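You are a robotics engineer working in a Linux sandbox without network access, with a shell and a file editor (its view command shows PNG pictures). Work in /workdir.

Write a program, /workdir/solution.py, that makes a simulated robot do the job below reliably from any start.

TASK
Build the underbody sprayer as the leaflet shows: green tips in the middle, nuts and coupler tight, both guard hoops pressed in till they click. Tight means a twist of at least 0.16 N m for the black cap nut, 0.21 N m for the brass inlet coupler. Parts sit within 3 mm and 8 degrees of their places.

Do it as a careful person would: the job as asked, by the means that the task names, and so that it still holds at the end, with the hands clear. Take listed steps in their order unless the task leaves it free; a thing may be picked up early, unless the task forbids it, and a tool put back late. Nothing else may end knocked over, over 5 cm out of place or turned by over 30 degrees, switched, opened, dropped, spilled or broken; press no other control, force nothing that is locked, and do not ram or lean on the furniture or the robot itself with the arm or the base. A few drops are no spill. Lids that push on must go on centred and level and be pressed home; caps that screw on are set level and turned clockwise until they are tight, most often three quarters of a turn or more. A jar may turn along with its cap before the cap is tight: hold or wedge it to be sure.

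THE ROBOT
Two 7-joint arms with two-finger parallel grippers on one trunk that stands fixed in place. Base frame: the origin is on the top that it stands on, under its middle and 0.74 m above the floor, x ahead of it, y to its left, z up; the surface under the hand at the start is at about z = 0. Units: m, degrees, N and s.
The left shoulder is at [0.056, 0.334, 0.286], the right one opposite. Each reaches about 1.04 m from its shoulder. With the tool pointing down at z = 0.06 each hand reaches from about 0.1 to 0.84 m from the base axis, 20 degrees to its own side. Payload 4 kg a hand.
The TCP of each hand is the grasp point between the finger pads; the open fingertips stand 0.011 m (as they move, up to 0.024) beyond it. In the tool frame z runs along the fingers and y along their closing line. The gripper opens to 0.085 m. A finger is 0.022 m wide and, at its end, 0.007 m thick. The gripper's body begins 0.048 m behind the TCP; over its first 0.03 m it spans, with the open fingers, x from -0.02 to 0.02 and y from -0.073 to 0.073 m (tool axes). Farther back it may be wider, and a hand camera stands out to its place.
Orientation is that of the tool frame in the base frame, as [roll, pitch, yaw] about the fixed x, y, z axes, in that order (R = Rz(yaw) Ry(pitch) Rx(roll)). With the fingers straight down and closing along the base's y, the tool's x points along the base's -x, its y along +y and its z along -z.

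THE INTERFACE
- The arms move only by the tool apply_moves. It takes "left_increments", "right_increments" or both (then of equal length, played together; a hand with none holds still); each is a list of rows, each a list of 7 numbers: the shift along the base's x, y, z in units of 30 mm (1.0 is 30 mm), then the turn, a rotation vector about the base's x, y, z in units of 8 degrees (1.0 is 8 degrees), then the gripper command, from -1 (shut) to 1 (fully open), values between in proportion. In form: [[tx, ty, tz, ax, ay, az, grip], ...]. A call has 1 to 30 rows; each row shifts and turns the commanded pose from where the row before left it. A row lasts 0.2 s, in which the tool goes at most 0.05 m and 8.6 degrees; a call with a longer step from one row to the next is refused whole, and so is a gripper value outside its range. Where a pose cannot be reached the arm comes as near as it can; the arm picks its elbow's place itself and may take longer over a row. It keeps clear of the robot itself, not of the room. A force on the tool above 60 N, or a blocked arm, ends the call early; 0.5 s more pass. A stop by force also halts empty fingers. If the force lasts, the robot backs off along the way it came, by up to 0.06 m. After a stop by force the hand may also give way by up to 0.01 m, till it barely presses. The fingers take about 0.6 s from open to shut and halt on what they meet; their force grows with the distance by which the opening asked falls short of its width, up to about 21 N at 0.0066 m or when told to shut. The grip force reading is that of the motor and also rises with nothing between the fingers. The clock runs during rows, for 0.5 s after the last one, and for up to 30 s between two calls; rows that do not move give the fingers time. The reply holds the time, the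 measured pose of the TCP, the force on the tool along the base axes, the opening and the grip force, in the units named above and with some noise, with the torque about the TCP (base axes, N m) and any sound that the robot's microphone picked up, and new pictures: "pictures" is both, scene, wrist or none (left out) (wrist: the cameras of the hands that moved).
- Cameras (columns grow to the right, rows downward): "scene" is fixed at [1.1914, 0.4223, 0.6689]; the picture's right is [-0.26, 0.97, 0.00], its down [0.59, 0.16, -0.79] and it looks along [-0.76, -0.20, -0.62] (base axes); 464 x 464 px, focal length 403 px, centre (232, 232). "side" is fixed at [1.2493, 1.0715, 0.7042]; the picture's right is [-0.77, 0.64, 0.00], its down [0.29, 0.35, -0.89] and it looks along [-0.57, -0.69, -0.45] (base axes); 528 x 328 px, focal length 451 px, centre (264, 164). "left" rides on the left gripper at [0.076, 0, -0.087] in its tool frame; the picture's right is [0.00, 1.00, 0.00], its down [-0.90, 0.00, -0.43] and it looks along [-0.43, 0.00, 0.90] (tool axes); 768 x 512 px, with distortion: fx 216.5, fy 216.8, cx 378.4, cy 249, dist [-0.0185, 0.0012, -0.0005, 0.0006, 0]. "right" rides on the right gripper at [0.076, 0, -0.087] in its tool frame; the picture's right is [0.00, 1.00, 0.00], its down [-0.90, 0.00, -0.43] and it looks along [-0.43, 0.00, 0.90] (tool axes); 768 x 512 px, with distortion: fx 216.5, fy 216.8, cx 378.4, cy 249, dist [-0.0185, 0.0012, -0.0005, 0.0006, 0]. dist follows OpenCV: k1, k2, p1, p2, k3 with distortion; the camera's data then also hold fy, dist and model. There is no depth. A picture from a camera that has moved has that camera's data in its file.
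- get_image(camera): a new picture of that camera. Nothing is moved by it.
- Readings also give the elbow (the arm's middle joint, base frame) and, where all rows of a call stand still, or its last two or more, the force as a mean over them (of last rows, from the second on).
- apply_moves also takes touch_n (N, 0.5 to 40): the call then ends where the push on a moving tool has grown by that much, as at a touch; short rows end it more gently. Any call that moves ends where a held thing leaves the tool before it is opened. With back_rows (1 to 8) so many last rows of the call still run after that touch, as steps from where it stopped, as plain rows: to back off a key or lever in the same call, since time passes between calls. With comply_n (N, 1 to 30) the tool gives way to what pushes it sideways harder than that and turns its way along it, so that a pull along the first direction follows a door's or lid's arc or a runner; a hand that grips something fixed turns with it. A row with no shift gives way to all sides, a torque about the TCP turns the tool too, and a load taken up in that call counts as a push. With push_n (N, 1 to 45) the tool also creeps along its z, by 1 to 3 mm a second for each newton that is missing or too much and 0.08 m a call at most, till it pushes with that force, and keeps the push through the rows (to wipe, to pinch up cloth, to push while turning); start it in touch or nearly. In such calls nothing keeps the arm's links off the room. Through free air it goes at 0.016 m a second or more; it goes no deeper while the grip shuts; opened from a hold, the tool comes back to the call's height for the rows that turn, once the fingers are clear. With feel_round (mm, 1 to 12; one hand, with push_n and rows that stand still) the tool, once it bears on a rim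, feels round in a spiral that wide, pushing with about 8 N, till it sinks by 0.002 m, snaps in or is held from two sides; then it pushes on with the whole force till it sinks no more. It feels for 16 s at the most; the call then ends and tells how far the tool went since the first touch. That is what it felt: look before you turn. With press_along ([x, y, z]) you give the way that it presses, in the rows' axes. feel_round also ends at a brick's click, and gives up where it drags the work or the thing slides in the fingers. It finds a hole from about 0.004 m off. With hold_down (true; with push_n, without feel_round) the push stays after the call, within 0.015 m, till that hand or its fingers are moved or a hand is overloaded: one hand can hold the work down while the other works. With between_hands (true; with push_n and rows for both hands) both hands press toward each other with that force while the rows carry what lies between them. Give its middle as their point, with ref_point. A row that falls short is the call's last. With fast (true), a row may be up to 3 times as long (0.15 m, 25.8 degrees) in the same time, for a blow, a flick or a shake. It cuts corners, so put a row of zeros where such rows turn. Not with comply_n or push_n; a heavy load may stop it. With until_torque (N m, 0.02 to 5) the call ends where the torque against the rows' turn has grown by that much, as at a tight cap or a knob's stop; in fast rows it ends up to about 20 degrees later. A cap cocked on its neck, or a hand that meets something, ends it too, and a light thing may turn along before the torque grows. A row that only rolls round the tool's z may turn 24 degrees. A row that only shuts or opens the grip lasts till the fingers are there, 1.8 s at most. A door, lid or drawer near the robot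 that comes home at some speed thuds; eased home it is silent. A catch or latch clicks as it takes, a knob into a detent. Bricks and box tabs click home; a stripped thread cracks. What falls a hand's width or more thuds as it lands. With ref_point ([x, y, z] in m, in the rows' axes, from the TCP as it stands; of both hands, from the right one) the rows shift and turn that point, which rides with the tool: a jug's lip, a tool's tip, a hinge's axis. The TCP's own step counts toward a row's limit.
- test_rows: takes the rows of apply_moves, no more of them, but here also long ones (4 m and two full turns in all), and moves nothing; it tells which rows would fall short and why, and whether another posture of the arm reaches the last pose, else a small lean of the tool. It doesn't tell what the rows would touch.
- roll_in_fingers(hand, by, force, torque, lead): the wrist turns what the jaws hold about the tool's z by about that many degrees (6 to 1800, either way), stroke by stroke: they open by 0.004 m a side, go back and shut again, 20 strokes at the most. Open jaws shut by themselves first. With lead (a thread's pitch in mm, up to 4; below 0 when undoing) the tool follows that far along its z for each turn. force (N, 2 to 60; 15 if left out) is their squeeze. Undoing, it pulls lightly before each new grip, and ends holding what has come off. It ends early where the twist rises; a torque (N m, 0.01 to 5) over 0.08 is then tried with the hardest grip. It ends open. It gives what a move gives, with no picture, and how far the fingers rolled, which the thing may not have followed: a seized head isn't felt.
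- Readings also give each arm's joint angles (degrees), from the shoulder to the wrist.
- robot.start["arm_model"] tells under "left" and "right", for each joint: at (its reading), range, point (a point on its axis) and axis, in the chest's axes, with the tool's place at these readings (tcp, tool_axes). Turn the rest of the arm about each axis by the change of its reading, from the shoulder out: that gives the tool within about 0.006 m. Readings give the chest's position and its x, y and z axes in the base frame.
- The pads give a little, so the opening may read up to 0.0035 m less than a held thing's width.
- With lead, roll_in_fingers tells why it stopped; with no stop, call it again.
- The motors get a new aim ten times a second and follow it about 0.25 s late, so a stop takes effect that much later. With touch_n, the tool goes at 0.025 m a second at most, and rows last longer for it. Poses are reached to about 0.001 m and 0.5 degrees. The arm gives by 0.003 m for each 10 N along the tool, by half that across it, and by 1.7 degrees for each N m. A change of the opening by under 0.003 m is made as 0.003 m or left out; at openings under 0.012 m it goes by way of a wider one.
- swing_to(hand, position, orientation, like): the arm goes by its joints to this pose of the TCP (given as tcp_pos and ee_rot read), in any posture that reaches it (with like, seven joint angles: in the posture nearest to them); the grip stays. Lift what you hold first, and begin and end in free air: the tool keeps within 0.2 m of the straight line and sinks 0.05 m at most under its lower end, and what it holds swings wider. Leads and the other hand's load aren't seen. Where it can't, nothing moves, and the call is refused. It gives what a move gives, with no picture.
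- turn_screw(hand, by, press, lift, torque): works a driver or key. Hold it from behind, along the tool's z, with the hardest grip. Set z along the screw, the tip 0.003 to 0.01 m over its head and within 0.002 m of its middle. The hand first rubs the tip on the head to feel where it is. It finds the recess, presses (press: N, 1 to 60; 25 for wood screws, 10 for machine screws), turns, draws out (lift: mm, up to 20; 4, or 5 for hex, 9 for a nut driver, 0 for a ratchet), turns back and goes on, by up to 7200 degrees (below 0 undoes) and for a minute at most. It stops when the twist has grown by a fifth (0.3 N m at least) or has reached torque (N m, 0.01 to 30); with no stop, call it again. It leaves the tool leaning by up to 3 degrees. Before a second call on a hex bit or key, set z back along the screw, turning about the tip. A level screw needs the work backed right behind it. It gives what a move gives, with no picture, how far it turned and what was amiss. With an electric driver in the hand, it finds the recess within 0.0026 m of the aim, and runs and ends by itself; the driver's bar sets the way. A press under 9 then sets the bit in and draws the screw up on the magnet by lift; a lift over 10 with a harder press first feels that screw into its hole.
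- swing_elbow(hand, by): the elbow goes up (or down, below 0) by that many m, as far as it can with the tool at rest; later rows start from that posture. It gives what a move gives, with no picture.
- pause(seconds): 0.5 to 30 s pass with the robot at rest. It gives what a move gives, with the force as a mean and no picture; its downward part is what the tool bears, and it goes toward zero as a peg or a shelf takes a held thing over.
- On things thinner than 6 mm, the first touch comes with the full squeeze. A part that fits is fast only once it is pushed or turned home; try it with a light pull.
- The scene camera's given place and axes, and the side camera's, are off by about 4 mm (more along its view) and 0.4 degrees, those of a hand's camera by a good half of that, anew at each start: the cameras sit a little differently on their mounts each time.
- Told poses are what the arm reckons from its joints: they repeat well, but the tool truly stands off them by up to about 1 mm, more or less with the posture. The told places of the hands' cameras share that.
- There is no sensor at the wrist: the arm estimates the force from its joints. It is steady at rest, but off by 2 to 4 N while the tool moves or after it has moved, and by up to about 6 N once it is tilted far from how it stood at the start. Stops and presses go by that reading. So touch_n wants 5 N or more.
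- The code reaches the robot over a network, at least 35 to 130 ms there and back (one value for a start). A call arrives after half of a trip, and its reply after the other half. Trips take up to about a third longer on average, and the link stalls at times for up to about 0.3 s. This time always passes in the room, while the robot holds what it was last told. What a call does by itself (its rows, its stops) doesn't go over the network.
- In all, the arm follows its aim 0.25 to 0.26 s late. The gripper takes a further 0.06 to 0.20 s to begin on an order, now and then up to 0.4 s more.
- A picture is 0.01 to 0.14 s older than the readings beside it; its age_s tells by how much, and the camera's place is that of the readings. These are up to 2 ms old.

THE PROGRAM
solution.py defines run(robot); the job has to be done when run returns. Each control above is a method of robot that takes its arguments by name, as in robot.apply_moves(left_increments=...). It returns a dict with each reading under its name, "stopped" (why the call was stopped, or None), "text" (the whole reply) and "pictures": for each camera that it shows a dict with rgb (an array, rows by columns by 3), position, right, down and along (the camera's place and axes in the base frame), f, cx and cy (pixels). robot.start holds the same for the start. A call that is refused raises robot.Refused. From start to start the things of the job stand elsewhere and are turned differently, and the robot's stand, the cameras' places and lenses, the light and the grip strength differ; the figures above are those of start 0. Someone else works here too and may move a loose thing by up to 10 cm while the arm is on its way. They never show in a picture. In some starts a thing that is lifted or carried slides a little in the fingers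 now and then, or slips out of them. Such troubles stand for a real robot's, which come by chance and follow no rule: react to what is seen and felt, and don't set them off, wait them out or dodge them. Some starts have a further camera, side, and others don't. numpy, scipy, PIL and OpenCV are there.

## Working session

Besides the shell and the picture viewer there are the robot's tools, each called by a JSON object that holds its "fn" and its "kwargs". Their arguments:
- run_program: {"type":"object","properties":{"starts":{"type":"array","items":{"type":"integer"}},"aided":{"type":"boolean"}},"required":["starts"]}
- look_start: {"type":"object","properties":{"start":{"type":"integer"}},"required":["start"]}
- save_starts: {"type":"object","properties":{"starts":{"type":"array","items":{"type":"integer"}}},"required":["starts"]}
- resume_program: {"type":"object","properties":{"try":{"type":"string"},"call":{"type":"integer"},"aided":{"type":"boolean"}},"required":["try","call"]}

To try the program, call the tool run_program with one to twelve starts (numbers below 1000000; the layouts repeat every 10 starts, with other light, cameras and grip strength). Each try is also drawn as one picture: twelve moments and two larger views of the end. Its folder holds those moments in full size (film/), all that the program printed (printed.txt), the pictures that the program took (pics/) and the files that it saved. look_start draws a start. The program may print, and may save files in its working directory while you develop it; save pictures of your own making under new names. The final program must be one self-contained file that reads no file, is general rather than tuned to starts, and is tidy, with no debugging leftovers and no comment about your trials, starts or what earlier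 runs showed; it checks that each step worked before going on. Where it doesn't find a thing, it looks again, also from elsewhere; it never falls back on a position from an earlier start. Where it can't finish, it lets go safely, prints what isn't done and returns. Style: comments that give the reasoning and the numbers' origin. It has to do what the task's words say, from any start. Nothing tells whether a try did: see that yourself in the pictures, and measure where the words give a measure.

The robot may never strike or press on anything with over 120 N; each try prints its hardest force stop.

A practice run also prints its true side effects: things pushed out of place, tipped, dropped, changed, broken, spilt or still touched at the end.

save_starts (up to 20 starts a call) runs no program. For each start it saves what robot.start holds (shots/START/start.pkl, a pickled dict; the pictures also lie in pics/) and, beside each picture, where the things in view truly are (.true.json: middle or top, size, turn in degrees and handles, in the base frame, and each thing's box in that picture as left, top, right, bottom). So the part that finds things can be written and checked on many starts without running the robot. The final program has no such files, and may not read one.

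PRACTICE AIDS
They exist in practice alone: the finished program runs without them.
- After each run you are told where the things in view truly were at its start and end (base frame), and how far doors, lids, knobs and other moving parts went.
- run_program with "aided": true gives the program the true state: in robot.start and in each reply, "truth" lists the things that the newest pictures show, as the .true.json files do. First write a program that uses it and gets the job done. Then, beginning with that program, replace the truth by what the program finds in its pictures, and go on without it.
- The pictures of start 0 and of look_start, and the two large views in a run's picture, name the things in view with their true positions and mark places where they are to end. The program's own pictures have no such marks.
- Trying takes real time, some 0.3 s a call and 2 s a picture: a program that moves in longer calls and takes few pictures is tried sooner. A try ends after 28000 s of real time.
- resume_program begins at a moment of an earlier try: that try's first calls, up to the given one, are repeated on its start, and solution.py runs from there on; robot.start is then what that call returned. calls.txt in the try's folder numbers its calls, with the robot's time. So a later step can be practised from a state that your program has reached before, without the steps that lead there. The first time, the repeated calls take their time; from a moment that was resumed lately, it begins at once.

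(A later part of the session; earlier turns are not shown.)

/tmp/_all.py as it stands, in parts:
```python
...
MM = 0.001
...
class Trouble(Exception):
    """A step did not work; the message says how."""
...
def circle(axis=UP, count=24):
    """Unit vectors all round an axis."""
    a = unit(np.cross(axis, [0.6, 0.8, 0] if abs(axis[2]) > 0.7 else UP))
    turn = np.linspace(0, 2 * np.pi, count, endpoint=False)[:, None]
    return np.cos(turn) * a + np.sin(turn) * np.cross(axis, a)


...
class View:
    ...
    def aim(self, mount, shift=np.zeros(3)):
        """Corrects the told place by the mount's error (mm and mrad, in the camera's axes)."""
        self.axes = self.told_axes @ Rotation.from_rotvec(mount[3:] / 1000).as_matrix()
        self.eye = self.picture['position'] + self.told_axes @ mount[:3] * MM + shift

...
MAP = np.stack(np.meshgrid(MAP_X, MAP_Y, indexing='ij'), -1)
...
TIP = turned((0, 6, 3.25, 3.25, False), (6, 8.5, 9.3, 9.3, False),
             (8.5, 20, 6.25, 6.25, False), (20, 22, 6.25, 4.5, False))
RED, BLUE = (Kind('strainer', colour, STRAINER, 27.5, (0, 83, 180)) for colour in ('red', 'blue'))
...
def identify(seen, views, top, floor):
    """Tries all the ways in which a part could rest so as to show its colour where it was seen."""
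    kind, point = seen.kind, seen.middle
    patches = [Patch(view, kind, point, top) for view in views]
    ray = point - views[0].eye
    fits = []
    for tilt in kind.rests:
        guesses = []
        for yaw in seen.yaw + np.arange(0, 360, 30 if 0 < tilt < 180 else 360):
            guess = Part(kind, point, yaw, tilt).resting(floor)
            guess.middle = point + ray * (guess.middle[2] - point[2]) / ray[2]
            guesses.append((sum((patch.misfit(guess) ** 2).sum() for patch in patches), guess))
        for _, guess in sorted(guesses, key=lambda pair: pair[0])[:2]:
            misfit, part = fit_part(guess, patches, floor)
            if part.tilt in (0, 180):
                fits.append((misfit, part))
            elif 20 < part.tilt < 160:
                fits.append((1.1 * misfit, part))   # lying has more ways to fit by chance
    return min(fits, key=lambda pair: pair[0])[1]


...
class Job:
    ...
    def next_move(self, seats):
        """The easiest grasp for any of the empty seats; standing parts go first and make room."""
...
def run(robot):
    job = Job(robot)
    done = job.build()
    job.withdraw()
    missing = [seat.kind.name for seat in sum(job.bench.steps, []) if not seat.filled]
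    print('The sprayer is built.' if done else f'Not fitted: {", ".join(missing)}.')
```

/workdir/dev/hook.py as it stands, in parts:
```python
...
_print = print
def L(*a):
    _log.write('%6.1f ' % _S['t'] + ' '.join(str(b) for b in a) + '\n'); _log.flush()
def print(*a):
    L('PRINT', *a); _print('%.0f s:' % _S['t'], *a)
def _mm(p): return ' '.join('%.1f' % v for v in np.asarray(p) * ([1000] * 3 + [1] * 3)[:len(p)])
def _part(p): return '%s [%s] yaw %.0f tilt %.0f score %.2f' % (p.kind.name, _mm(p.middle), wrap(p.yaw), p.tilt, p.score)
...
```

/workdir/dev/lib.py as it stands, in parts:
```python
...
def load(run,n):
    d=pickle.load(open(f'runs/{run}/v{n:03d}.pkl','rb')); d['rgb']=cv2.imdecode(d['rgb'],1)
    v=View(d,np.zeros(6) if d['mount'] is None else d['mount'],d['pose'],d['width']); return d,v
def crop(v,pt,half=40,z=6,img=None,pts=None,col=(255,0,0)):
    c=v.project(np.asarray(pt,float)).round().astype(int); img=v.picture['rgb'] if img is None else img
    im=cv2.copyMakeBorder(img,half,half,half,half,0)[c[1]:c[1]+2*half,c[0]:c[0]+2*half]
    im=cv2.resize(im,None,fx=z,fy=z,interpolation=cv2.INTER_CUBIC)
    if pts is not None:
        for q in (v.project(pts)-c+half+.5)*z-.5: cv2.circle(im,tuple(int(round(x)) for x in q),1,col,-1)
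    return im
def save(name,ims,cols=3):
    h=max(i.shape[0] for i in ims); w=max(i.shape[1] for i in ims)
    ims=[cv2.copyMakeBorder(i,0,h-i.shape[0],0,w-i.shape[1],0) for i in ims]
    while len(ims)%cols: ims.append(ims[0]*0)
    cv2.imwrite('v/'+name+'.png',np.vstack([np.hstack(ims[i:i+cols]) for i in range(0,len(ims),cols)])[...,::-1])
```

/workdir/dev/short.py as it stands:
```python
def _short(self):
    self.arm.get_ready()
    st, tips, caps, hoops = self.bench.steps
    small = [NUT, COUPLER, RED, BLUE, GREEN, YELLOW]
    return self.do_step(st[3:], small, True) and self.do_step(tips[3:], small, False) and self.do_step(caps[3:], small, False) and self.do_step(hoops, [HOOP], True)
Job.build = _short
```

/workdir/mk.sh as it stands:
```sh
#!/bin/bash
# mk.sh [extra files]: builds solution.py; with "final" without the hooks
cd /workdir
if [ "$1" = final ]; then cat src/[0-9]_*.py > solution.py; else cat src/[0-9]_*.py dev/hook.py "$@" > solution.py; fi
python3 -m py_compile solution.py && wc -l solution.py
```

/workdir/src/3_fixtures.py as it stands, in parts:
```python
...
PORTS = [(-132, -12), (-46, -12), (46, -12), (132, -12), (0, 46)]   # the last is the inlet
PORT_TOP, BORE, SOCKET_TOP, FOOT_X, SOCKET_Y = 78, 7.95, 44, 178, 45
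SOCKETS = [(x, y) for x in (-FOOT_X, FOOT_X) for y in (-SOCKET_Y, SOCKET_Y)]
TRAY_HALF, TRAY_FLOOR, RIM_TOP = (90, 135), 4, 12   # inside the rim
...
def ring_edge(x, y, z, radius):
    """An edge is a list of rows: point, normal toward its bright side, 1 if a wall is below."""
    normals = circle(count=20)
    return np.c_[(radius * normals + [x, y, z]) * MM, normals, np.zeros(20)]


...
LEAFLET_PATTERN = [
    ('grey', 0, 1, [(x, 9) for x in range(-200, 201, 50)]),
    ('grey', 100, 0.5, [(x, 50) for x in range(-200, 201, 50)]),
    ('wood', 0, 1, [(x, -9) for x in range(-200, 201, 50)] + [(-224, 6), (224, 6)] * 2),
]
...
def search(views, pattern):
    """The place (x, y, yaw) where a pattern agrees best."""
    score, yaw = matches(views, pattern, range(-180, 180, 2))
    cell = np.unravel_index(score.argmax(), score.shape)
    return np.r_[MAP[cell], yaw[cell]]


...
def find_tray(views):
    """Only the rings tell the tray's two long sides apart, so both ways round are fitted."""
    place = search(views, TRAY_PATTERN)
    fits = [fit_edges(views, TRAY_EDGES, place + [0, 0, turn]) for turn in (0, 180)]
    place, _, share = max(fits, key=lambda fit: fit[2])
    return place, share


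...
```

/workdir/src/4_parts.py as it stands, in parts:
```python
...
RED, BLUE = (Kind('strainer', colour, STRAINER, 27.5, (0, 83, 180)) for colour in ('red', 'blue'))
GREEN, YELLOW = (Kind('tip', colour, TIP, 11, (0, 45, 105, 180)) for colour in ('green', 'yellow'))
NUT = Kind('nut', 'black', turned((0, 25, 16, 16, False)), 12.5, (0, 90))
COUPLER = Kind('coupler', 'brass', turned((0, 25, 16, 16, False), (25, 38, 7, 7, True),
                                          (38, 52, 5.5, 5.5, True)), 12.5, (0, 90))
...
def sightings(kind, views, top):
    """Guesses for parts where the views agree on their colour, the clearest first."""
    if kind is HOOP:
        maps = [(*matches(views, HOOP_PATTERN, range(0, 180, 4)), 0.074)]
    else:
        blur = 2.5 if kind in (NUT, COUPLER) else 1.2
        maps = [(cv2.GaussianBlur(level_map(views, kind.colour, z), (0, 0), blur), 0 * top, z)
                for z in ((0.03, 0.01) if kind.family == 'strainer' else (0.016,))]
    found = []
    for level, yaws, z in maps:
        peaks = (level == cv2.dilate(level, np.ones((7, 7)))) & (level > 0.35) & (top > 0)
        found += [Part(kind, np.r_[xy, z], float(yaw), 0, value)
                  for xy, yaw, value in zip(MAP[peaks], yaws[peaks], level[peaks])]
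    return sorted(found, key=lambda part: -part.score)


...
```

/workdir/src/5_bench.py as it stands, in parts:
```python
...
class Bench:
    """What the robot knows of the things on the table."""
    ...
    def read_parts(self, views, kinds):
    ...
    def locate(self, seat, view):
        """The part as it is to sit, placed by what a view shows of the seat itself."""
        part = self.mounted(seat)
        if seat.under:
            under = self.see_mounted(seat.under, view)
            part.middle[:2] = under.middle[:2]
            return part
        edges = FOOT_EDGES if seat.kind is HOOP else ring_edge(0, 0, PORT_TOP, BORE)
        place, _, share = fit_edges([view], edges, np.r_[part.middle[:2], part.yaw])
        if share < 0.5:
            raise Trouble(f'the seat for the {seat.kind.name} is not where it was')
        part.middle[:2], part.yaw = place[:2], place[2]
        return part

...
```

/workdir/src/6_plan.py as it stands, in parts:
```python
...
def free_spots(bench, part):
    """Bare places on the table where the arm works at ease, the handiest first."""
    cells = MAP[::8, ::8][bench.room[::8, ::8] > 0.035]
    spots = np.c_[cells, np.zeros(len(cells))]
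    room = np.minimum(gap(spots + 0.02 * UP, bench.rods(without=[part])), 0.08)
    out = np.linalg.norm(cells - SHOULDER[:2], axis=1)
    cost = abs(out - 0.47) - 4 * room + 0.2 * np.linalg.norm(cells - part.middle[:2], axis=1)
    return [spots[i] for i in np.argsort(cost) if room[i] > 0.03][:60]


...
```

View /workdir/v/a.png

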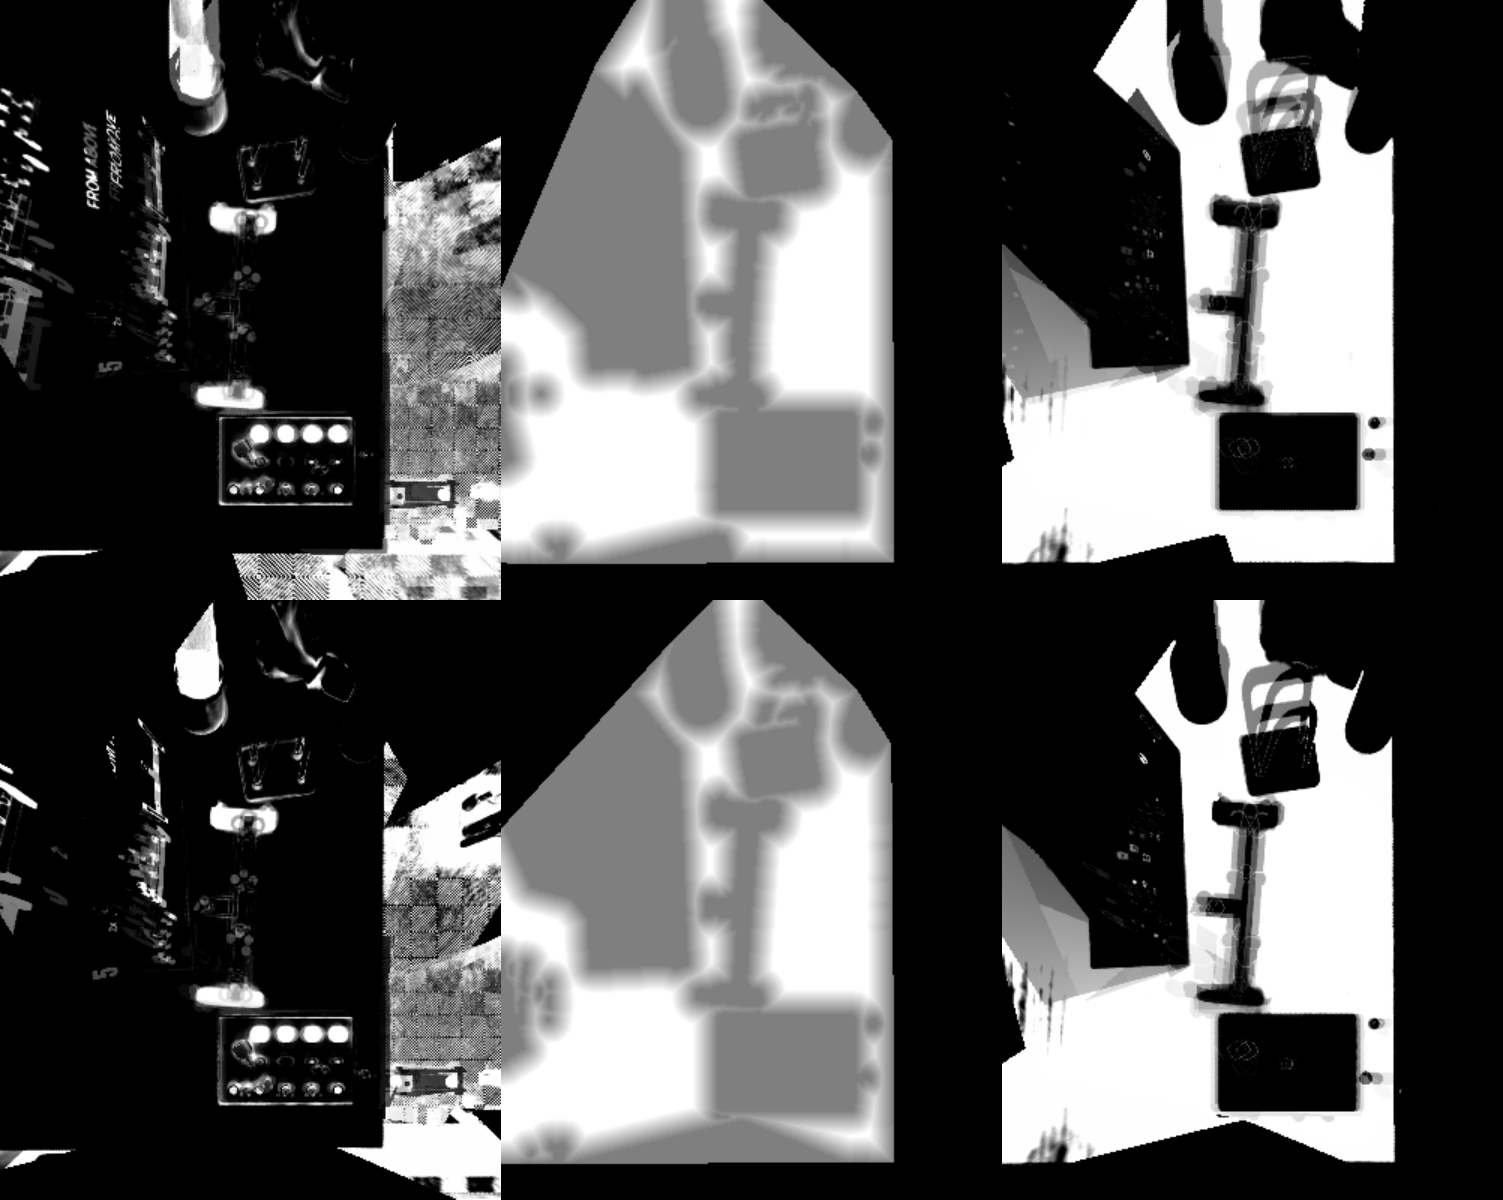

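View /workdir/v/b.png

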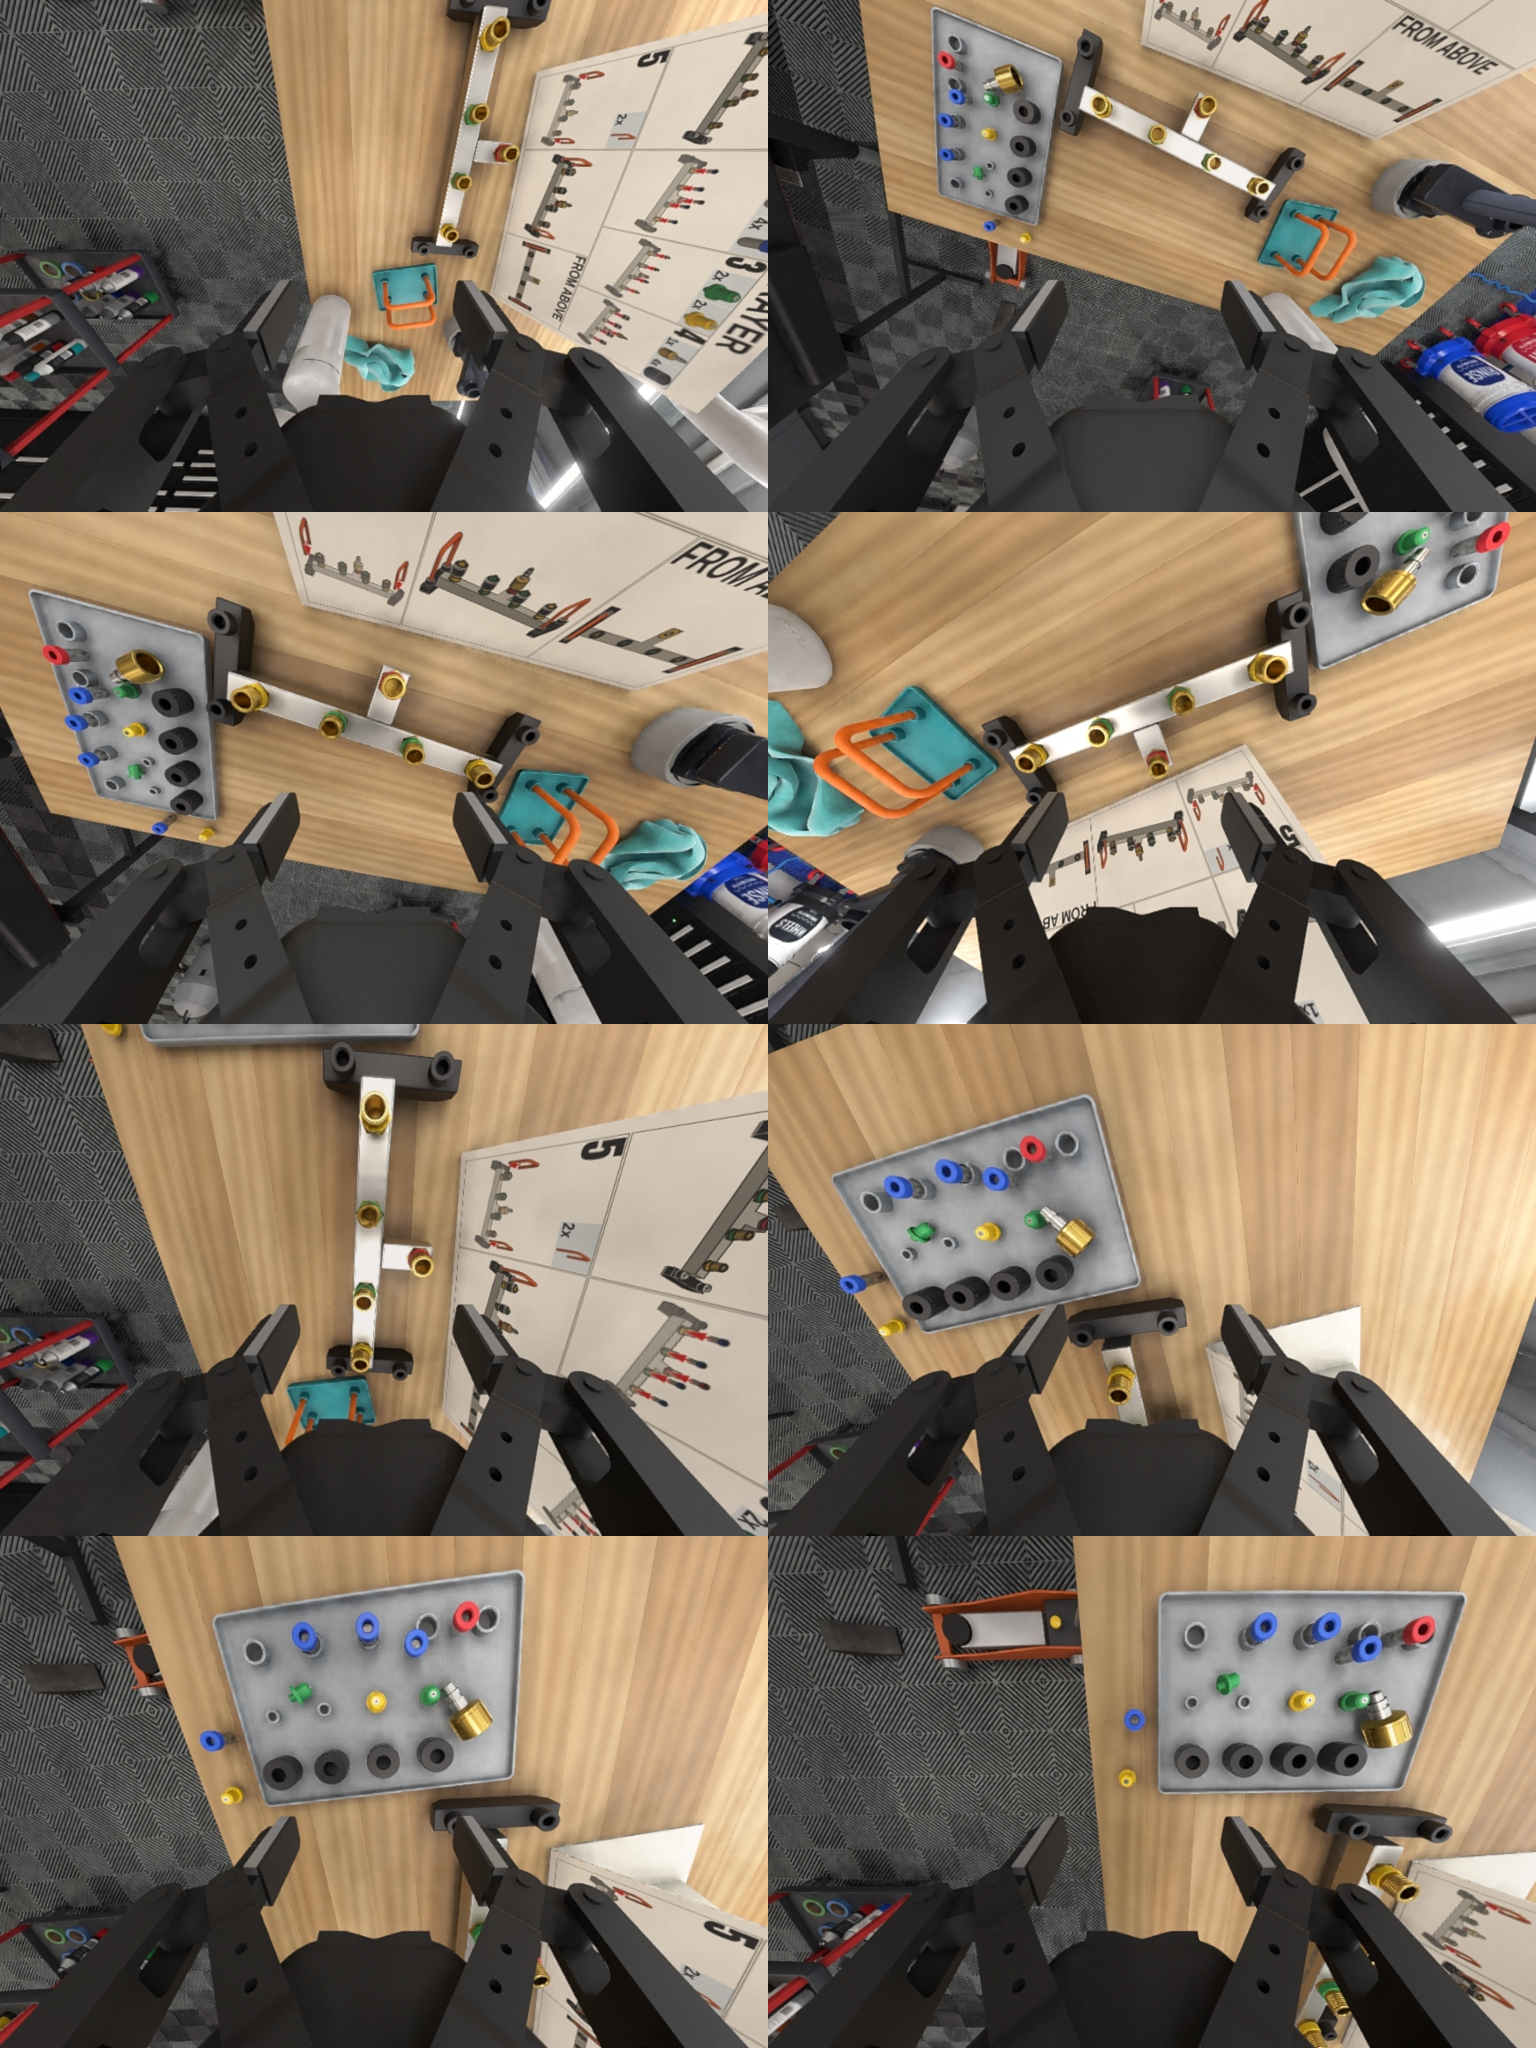

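```bash
cd /workdir && python3 - <<'EOF'
import re
def sub(f,a,b):
    s=open(f).read(); assert s.count(a)==1,(f,a,s.count(a)); open(f,'w').write(s.replace(a,b))
sub('src/4_parts.py','''    found = []
    for level, yaws, z in maps:
        peaks = (level == cv2.dilate(level, np.ones((7, 7)))) & (level > 0.35) & (top > 0)
''','''    # The trunk is as black as a nut, and hides the table behind it.
    ahead = (cv2.erode(top, np.ones((5, 5))) > 0) & (MAP[..., 0] > -0.08)
    ahead &= np.hypot(np.maximum(MAP[..., 0], 0), MAP[..., 1]) > 0.08
    found = []
    for level, yaws, z in maps:
        level = level + 1e-4 * (MAP[..., 0] + MAP[..., 1] / 7).astype(np.float32)   # breaks ties
        peaks = (level == cv2.dilate(level, np.ones((7, 7)))) & (level > 0.35) & ahead
''')
sub('src/3_fixtures.py','''PORT_TOP, BORE, SOCKET_TOP, FOOT_X, SOCKET_Y = 78, 7.95, 44, 178, 45
''','''PORT_TOP, SOCKET_TOP, FOOT_X, SOCKET_Y = 78, 44, 178, 45
BORE, BORE_FROM_ABOVE = 7.95, 8.45   # where a port's rim turns bright; its chamfer is dark from above
''')
sub('src/5_bench.py','ring_edge(0, 0, PORT_TOP, BORE)','ring_edge(0, 0, PORT_TOP, BORE_FROM_ABOVE)')
sub('src/5_bench.py','if share < 0.5:\n            raise Trouble(f\'the seat','if share < 0.4:\n            raise Trouble(f\'the seat')
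sub('src/6_plan.py','bench.room[::8, ::8] > 0.035','bench.room[::8, ::8] > 0.05')
EOF
cat dev/t_plan.py; cat > /tmp/a.py <<'EOF'
exec(open('dev/lib.py').read())
import cProfile,pstats
D=[load('009_start6',n) for n in range(8)]
m=D[-1][0]['mount']; V=[v for d,v in D]
for v in V: v.aim(m)
b=Bench(); b.bar=D[-1][0]['bar']; 
def f():
    b.tray,_=find_tray(V); b.leaflet=search(V,LEAFLET_PATTERN); b.read_parts(V,[NUT, COUPLER, RED, BLUE, GREEN, YELLOW])
    j=Job.__new__(Job); j.bench=b
    j.next_move(b.steps[0])
cProfile.run('f()','/tmp/p'); pstats.Stats('/tmp/p').sort_stats('cumtime').print_stats(28)
for p in b.loose: print(p.kind.name,p.middle,p.tilt,p.score)
EOF
python3 /tmp/a.py | cut -c1-150
```

```text
exec(open('dev/lib.py').read())
from truth_list import things
B=pickle.load(open('/tmp/bench.pk','rb'))
K={k.name:k for k in (RED,BLUE,GREEN,YELLOW,NUT,COUPLER,HOOP)}
def show(g): return 'NONE' if not g else 'cost %.1f pose %s open %.3f'%(g.cost,(g.pose*[1000,1000,1000,1,1,1]).round(),g.opening)+('' if not g.goal else ' -> %s yaw %.0f tilt %.0f tool %s'%(g.goal.middle,g.goal.yaw,g.goal.tilt,make_pose(np.zeros(3),g.axes)[3:].round()))
for s in map(int,sys.argv[1:]):
    b=Bench(); b.bar,b.tray,b.leaflet,b.top,b.room,L=B[s]; b.loose=[Part(K[n],m,y,t if t>20 else 0) for n,m,y,t in L if 'hoop' not in n]
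    if not any(p.kind is COUPLER for p in b.loose):
        c={20:(.565,.037,-64),21:(.571,.063,23),22:(.595,.03,-23),29:(.541,.059,-13)}[s]; b.loose.append(Part(COUPLER,np.array([c[0],c[1],.016])-.0135*heading(c[2]),c[2],90))
    print('==',s); t0=time.time(); worst=0
    for step in b.steps[:3]:
        for seat in step:
            for it in range(4):
                c=[p for p in b.loose if p.kind is seat.kind]; c.sort(key=lambda p:not p.upright)
                t1=time.time(); g=plan(b,c[0],seat)
                if not g or g.cost>2 or g.goal: print('  ',c[0].kind.name,c[0].middle,round(c[0].yaw),round(c[0].tilt),show(g),'%.1fs'%(time.time()-t1))
                b.loose.remove(c[0])
                if not g or not g.goal: break
                b.loose.append(g.goal)
            seat.filled=True
    print('  ',[ (lambda r:(r[0],r[-1]) if r else None)([int(a) for a in seat_yaws(b,seat,0)]) for seat in b.steps[2]],'%.1f'%(time.time()-t0))
Sun Dec 27 17:06:11 2026    /tmp/p

         5664508 function calls (5664413 primitive calls) in 10.891 seconds

   Ordered by: cumulative time
   List reduced from 392 to 28 due to restriction <28>

   ncalls  tottime  percall  cumtime  percall filename:lineno(function)
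        1    0.000    0.000   10.893   10.893 {built-in method builtins.exec}
        1    0.000    0.000   10.893   10.893 <string>:1(<module>)
        1    0.000    0.000   10.892   10.892 /tmp/a.py:7(f)
        1    0.000    0.000    8.158    8.158 /tmp/_all.py:781(read_parts)
       14    0.003    0.000    7.195    0.514 /tmp/_all.py:667(identify)
       59    0.242    0.004    6.800    0.115 /tmp/_all.py:630(fit_part)
     4875    0.139    0.000    6.379    0.001 /tmp/_all.py:641(misfit)
    15342    1.246    0.000    4.918    0.000 /tmp/_all.py:615(misfit)
    15519    0.570    0.000    3.710    0.000 /tmp/_all.py:604(draw)
    38264    0.225    0.000    2.217    0.000 /tmp/_all.py:565(carry)
    38264    0.320    0.000    1.992    0.000 /tmp/_all.py:555(frame)
    14684    0.083    0.000    1.557    0.000 /tmp/_all.py:635(shifted)
       15    0.230    0.015    1.478    0.099 /tmp/_all.py:333(level_map)
    15519    1.464    0.000    1.464    0.000 {resize}
        1    0.000    0.000    1.351    1.351 /tmp/_all.py:1331(next_move)
        5    0.001    0.000    1.350    0.270 /tmp/_all.py:1057(plan)
        5    0.013    0.003    1.350    0.270 /tmp/_all.py:958(plan_taking)
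        2    0.000    0.000    1.234    0.617 /tmp/_all.py:422(search)
        2    0.570    0.285    1.234    0.617 /tmp/_all.py:404(matches)
    14923    0.039    0.000    1.058    0.000 /tmp/_all.py:571(resting)
        1    0.000    0.000    0.905    0.905 /tmp/_all.py:476(find_tray)
        6    0.011    0.002    0.845    0.141 /tmp/_all.py:688(sightings)
       40    0.006    0.000    0.805    0.020 /tmp/_all.py:942(seat_yaws)
     1858    0.539    0.000    0.663    0.000 /tmp/_all.py:273(project)
     7000    0.040    0.000    0.634    0.000 /tmp/_all.py:930(standing_pose)


black nut [0.667 0.119 0.017] 0.0 0.8530352952147529
black nut [0.667 0.223 0.017] 0.0 0.8693978657997932
black nut [0.667 0.274 0.017] 0.0 0.8819720015751108
black nut [0.667 0.171 0.017] 0.0 0.8809646014833757
brass coupler [0.696 0.084 0.02 ] 91.96946453915197 0.853989664182891
red strainer [0.777 0.091 0.032] 0.0 0.8742098004066389
blue strainer [0.779 0.222 0.032] 0.0 0.86141304335325
blue strainer [0.763 0.132 0.032] 0.0 0.8348001842362778
blue strainer [0.779 0.17  0.032] 0.0 0.8630272033955215
blue strainer [0.708 0.331 0.028] 0.0 0.8676878020801887
green tip [0.74  0.242 0.014] 99.82851376674726 0.87722966386355
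green tip [0.723 0.119 0.015] 180.0 0.758529994084835
yellow tip [0.647 0.342 0.011] 0.0 0.7596073229309446
yellow tip [0.723 0.17  0.015] 0.0 0.8043836430795773
```

```bash
cd /workdir && cat > /tmp/a.py <<'EOF'
exec(open('dev/lib.py').read())
ims=[]
for n,pt in (6,(.7232,.1703,.026)),(6,(.7227,.1193,.026)),(7,(.6468,.3417,.022)),(8,(.6468,.3417,.022)),(8,(.740,.242,.013)),(6,(.6675,.1186,.029)):
    d,v=load('009_start6',n); pt=np.array(pt)
    ims.append(crop(v,pt,half=25,z=10,pts=np.vstack([pt+circle()*r*MM for r in (2.5,)])))
save('a',ims,3)
EOF
python3 /tmp/a.py
```

```text
(no output)
```

View /workdir/v/a.png

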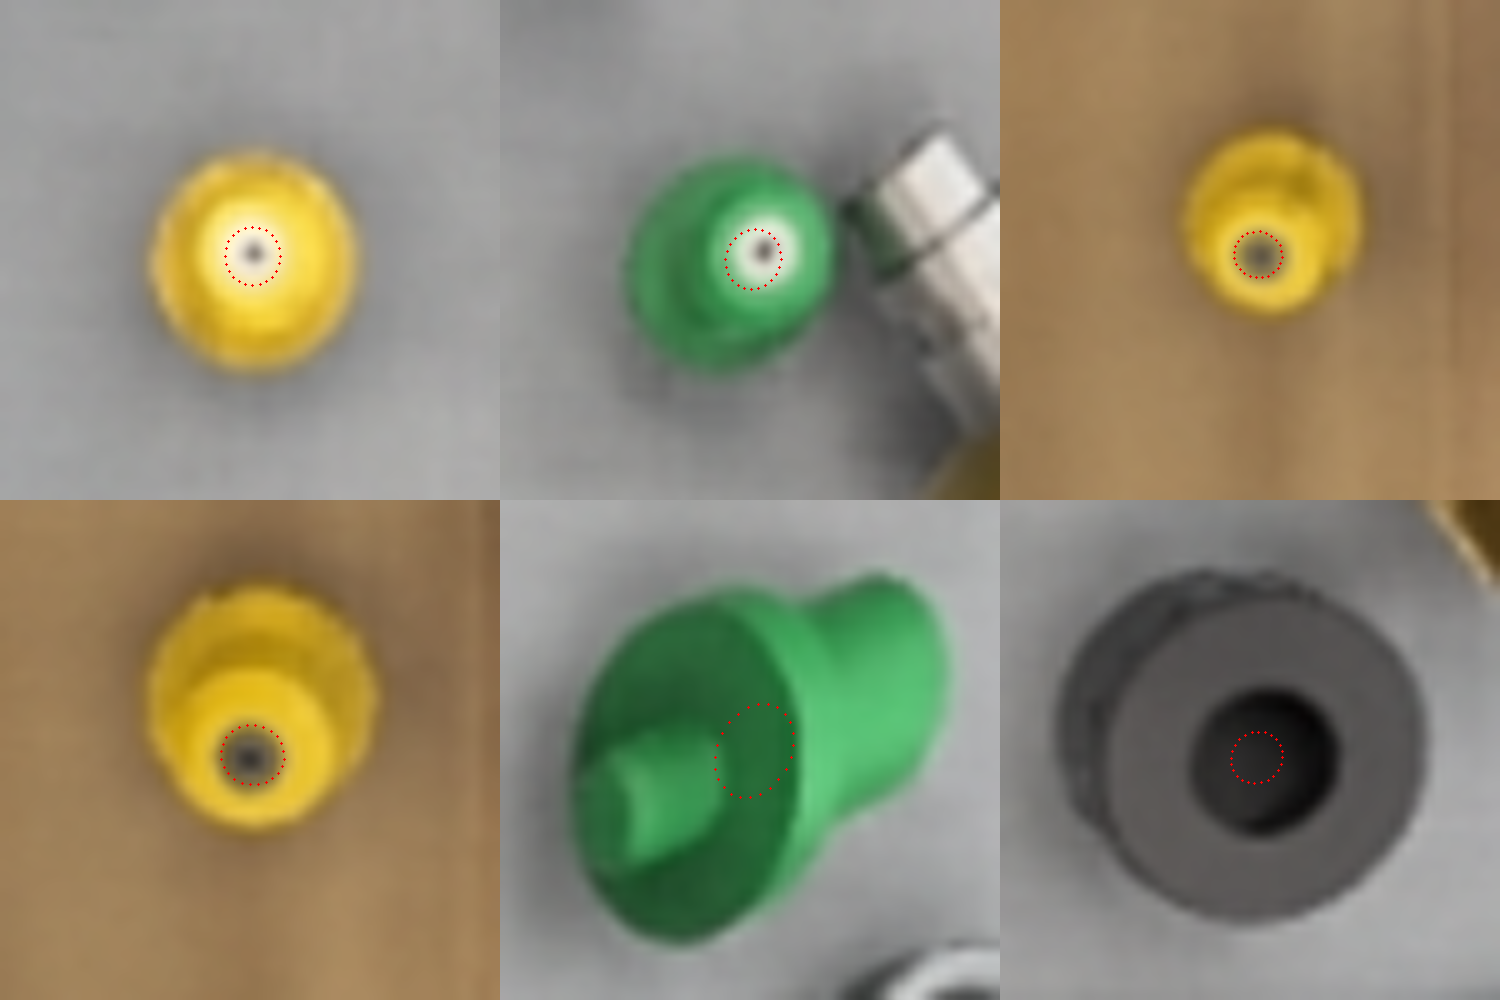

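```bash
cd /workdir && cat > dev/sub.py <<'EOF'
def sub(f,a,b):
    f='/workdir/'+(f if '/' in f else __import__('glob').glob(f'/workdir/src/{f}_*.py')[0][9:])
    s=open(f).read(); assert s.count(a)==1,(f,a,s.count(a)); open(f,'w').write(s.replace(a,b))
EOF
python3 - <<'EOF'
exec(open('/workdir/dev/sub.py').read())
sub('4','''             (8.5, 20, 6.25, 6.25, False), (20, 22, 6.25, 4.5, False))''','''             (8.5, 20, 6.25, 6.25, False), (20, 22, 6.25, 4.5, False), (22, 22.2, 2.6, 2.6, True))''')
sub('4','''            if part.tilt in (0, 180):
                fits.append((misfit, part))
            elif 20 < part.tilt < 160:
                fits.append((1.1 * misfit, part))   # lying has more ways to fit by chance
''','''            if part.upright:
                fits.append((misfit, part))
            elif 20 < part.tilt < 160 or part.tilt == 180:
                fits.append((1.15 * misfit, part))   # there are many such ways to fit by chance
''')
sub('dev/hook.py','''def print(*a):
    L('PRINT', *a); _print('%.0f s:' % _S['t'], *a)
''','''_S['limit'] = 99
def print(*a):
    L('PRINT', *a); _print('%.0f s:' % _S['t'], *a)
    _S['limit'] -= 1
    if _S['limit'] < 0: raise RuntimeError('dev limit')
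''')
EOF
echo "_S['limit'] = 3" >> dev/short.py; python3 /tmp/a.py; cat > /tmp/a.py <<'EOF'
exec(open('dev/lib.py').read())
for run in '009_start6','009_start0':
    D=[load(run,n) for n in range(8)]
    m=D[-1][0]['mount']; V=[v for d,v in D]
    for v in V: v.aim(m)
    b=Bench(); b.bar=D[-1][0]['bar']; 
    b.tray,_=find_tray(V); b.leaflet=search(V,LEAFLET_PATTERN); b.read_parts(V,[GREEN, YELLOW])
    for p in b.loose: print(p.kind.name,p.middle,p.tilt,p.score)
EOF
python3 /tmp/a.py; ./mk.sh dev/short.py
```

```text
green tip [0.74  0.242 0.014] 108.79448921654961 0.8778262512511491
green tip [0.723 0.118 0.015] 0.0 0.734652212449646
yellow tip [0.647 0.342 0.011] 0.0 0.7512982632401385
yellow tip [0.723 0.17  0.015] 0.0 0.8124821938601967
green tip [0.756 0.085 0.015] 0.0 0.8569259120612537
green tip [0.722 0.221 0.015] 0.0 0.8310848606008391
yellow tip [0.722 0.274 0.015] 0.0 0.8452576875273213
yellow tip [0.722 0.169 0.015] 0.0 0.8306642148300707
1475 solution.py
```

{"fn": "run_program", "kwargs": {"starts": [0,6], "aided": true}}

```text
start 0: the program ran to its end; ended at 590 s after 393 calls; force stops 0; side effects: none; picture: runs/010_start0/film.png
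truly, at the start (base frame, m): spray bar middle [0.39, 0.21, 0.039], turned 179.0 degrees; blue strainer middle [0.767, 0.335, 0.016], turned 61.0 degrees; yellow spray tip middle [0.722, 0.274, 0.016], turned -90.0 degrees; blue strainer middle [0.665, 0.332, 0.016], turned 132.0 degrees; green spray tip middle [0.722, 0.222, 0.016], turned -90.0 degrees; blue strainer middle [0.776, 0.191, 0.02], turned -173.0 degrees; green spray tip middle [0.756, 0.086, 0.015], turned -4.0 degrees; blue strainer middle [0.765, 0.246, 0.02], turned 151.0 degrees; yellow spray tip middle [0.722, 0.17, 0.016], turned -90.0 degrees; red strainer middle [0.759, 0.003, 0.016], turned 93.0 degrees; black cap nut middle [0.666, 0.274, 0.017], turned -90.0 degrees; black cap nut middle [0.716, 0.338, 0.013], turned 39.0 degrees; black cap nut middle [0.651, 0.195, 0.017], turned -46.0 degrees; black cap nut middle [0.666, 0.118, 0.017], turned -90.0 degrees; brass inlet coupler middle [0.565, 0.037, 0.016], turned -64.0 degrees; orange guard hoop middle [0.137, 0.177, 0.053], turned -175.0 degrees
truly, at the end (base frame, m): spray bar middle [0.392, 0.21, 0.039], turned 178.0 degrees; blue strainer middle [0.261, 0.226, 0.071], turned -59.0 degrees; yellow spray tip middle [0.722, 0.274, 0.016], turned -90.0 degrees; blue strainer middle [0.665, 0.332, 0.016], turned 132.0 degrees; green spray tip middle [0.722, 0.222, 0.016], turned -90.0 degrees; blue strainer middle [0.776, 0.191, 0.02], turned -173.0 degrees; green spray tip middle [0.756, 0.086, 0.015], turned -4.0 degrees; blue strainer middle [0.765, 0.246, 0.02], turned 151.0 degrees; yellow spray tip middle [0.261, 0.226, 0.091], turned -109.0 degrees; red strainer middle [0.39, 0.165, 0.07], turned 91.0 degrees; black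 cap nut middle [0.666, 0.274, 0.017], turned -90.0 degrees; black cap nut middle [0.716, 0.338, 0.013], turned 39.0 degrees; black cap nut middle [0.651, 0.195, 0.017], turned -46.0 degrees; black cap nut middle [0.26, 0.227, 0.081], turned -21.0 degrees; brass inlet coupler middle [0.39, 0.164, 0.091], turned 34.0 degrees; orange guard hoop middle [0.137, 0.177, 0.053], turned -175.0 degrees
491 s: Trying again: a orange hoop is not where it was.
548 s: Trying again: the arm did not arrive (out of reach).
570 s: Trying again: a orange hoop is not where it was.
590 s: Trying again: no part for orange hoop is in reach.
run
    done = job.build()
  File "solution.py", line 1473, in _short
    return self.do_step(st[3:], small, True) and self.do_step(tips[3:], small, False) and self.do_step(caps[3:], small, False) and self.do_step(hoops, [HOOP], True)
                                                                                                                                   ~~~~~~~~~~~~^^^^^^^^^^^^^^^^^^^^^
  File "solution.py", line 1379, in do_step
    print(f'Trying again: {trouble}.')
    ~~~~~^^^^^^^^^^^^^^^^^^^^^^^^^^^^^
  File "solution.py", line 1413, in print
    if _S['limit'] < 0: raise RuntimeError('dev limit')
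                        ^^^^^^^^^^^^^^^^^^^^^^^^^^^^^^^
RuntimeError: dev limit

wall 1247 s, sim 590 s, 59 pictures

start 6: the program ran to its end; ended at 632 s after 407 calls; force stops 0; side effects: bar hoop0 is still touched; picture: runs/010_start6/film.png
truly, at the start (base frame, m): spray bar middle [0.416, 0.072, 0.039], turned 176.0 degrees; blue strainer middle [0.707, 0.33, 0.016], turned 89.0 degrees; yellow spray tip middle [0.646, 0.341, 0.011], turned 131.0 degrees; blue strainer middle [0.778, 0.222, 0.02], turned -90.0 degrees; green spray tip middle [0.739, 0.242, 0.012], turned 155.0 degrees; blue strainer middle [0.778, 0.17, 0.02], turned -90.0 degrees; green spray tip middle [0.722, 0.119, 0.016], turned -90.0 degrees; blue strainer middle [0.762, 0.132, 0.02], turned -152.0 degrees; yellow spray tip middle [0.722, 0.17, 0.016], turned -90.0 degrees; red strainer middle [0.776, 0.091, 0.02], turned 32.0 degrees; black cap nut middle [0.666, 0.274, 0.017], turned -90.0 degrees; black cap nut middle [0.666, 0.222, 0.017], turned -90.0 degrees; black cap nut middle [0.666, 0.17, 0.017], turned -90.0 degrees; black cap nut middle [0.666, 0.118, 0.017], turned -90.0 degrees; brass inlet coupler middle [0.707, 0.091, 0.02], turned 123.0 degrees; orange guard hoop middle [0.153, 0.158, 0.053], turned -171.0 degrees
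truly, at the end (base frame, m): spray bar middle [0.415, 0.073, 0.039], turned 176.0 degrees; blue strainer middle [0.283, 0.094, 0.07], turned 37.0 degrees; yellow spray tip middle [0.283, 0.094, 0.091], turned 78.0 degrees; blue strainer middle [0.778, 0.222, 0.02], turned -90.0 degrees; green spray tip middle [0.739, 0.242, 0.012], turned 155.0 degrees; blue strainer middle [0.778, 0.17, 0.02], turned -90.0 degrees; green spray tip middle [0.722, 0.119, 0.016], turned -90.0 degrees; blue strainer middle [0.762, 0.132, 0.02], turned -152.0 degrees; yellow spray tip middle [0.722, 0.17, 0.016], turned -90.0 degrees; red strainer middle [0.411, 0.027, 0.071], turned 9.0 degrees; black cap nut middle [0.666, 0.274, 0.017], turned -90.0 degrees; black cap nut middle [0.666, 0.222, 0.017], turned -90.0 degrees; black cap nut middle [0.666, 0.17, 0.017], turned -90.0 degrees; black cap nut middle [0.284, 0.095, 0.08], turned -131.0 degrees; brass inlet coupler middle [0.411, 0.027, 0.092], turned 150.0 degrees; orange guard hoop middle [0.598, 0.134, 0.117], turned 176.0 degrees
484 s: Trying again: the seat for the orange hoop is not where it was.
537 s: Trying again: the seat for the orange hoop is not where it was.
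584 s: Trying again: the seat for the orange hoop is not where it was.
632 s: Trying again: the seat for the orange hoop is not where it was.
run
    done = job.build()
  File "solution.py", line 1473, in _short
    return self.do_step(st[3:], small, True) and self.do_step(tips[3:], small, False) and self.do_step(caps[3:], small, False) and self.do_step(hoops, [HOOP], True)
                                                                                                                                   ~~~~~~~~~~~~^^^^^^^^^^^^^^^^^^^^^
  File "solution.py", line 1379, in do_step
    print(f'Trying again: {trouble}.')
    ~~~~~^^^^^^^^^^^^^^^^^^^^^^^^^^^^^
  File "solution.py", line 1413, in print
    if _S['limit'] < 0: raise RuntimeError('dev limit')
                        ^^^^^^^^^^^^^^^^^^^^^^^^^^^^^^^
RuntimeError: dev limit

wall 1354 s, sim 632 s, 66 pictures
```

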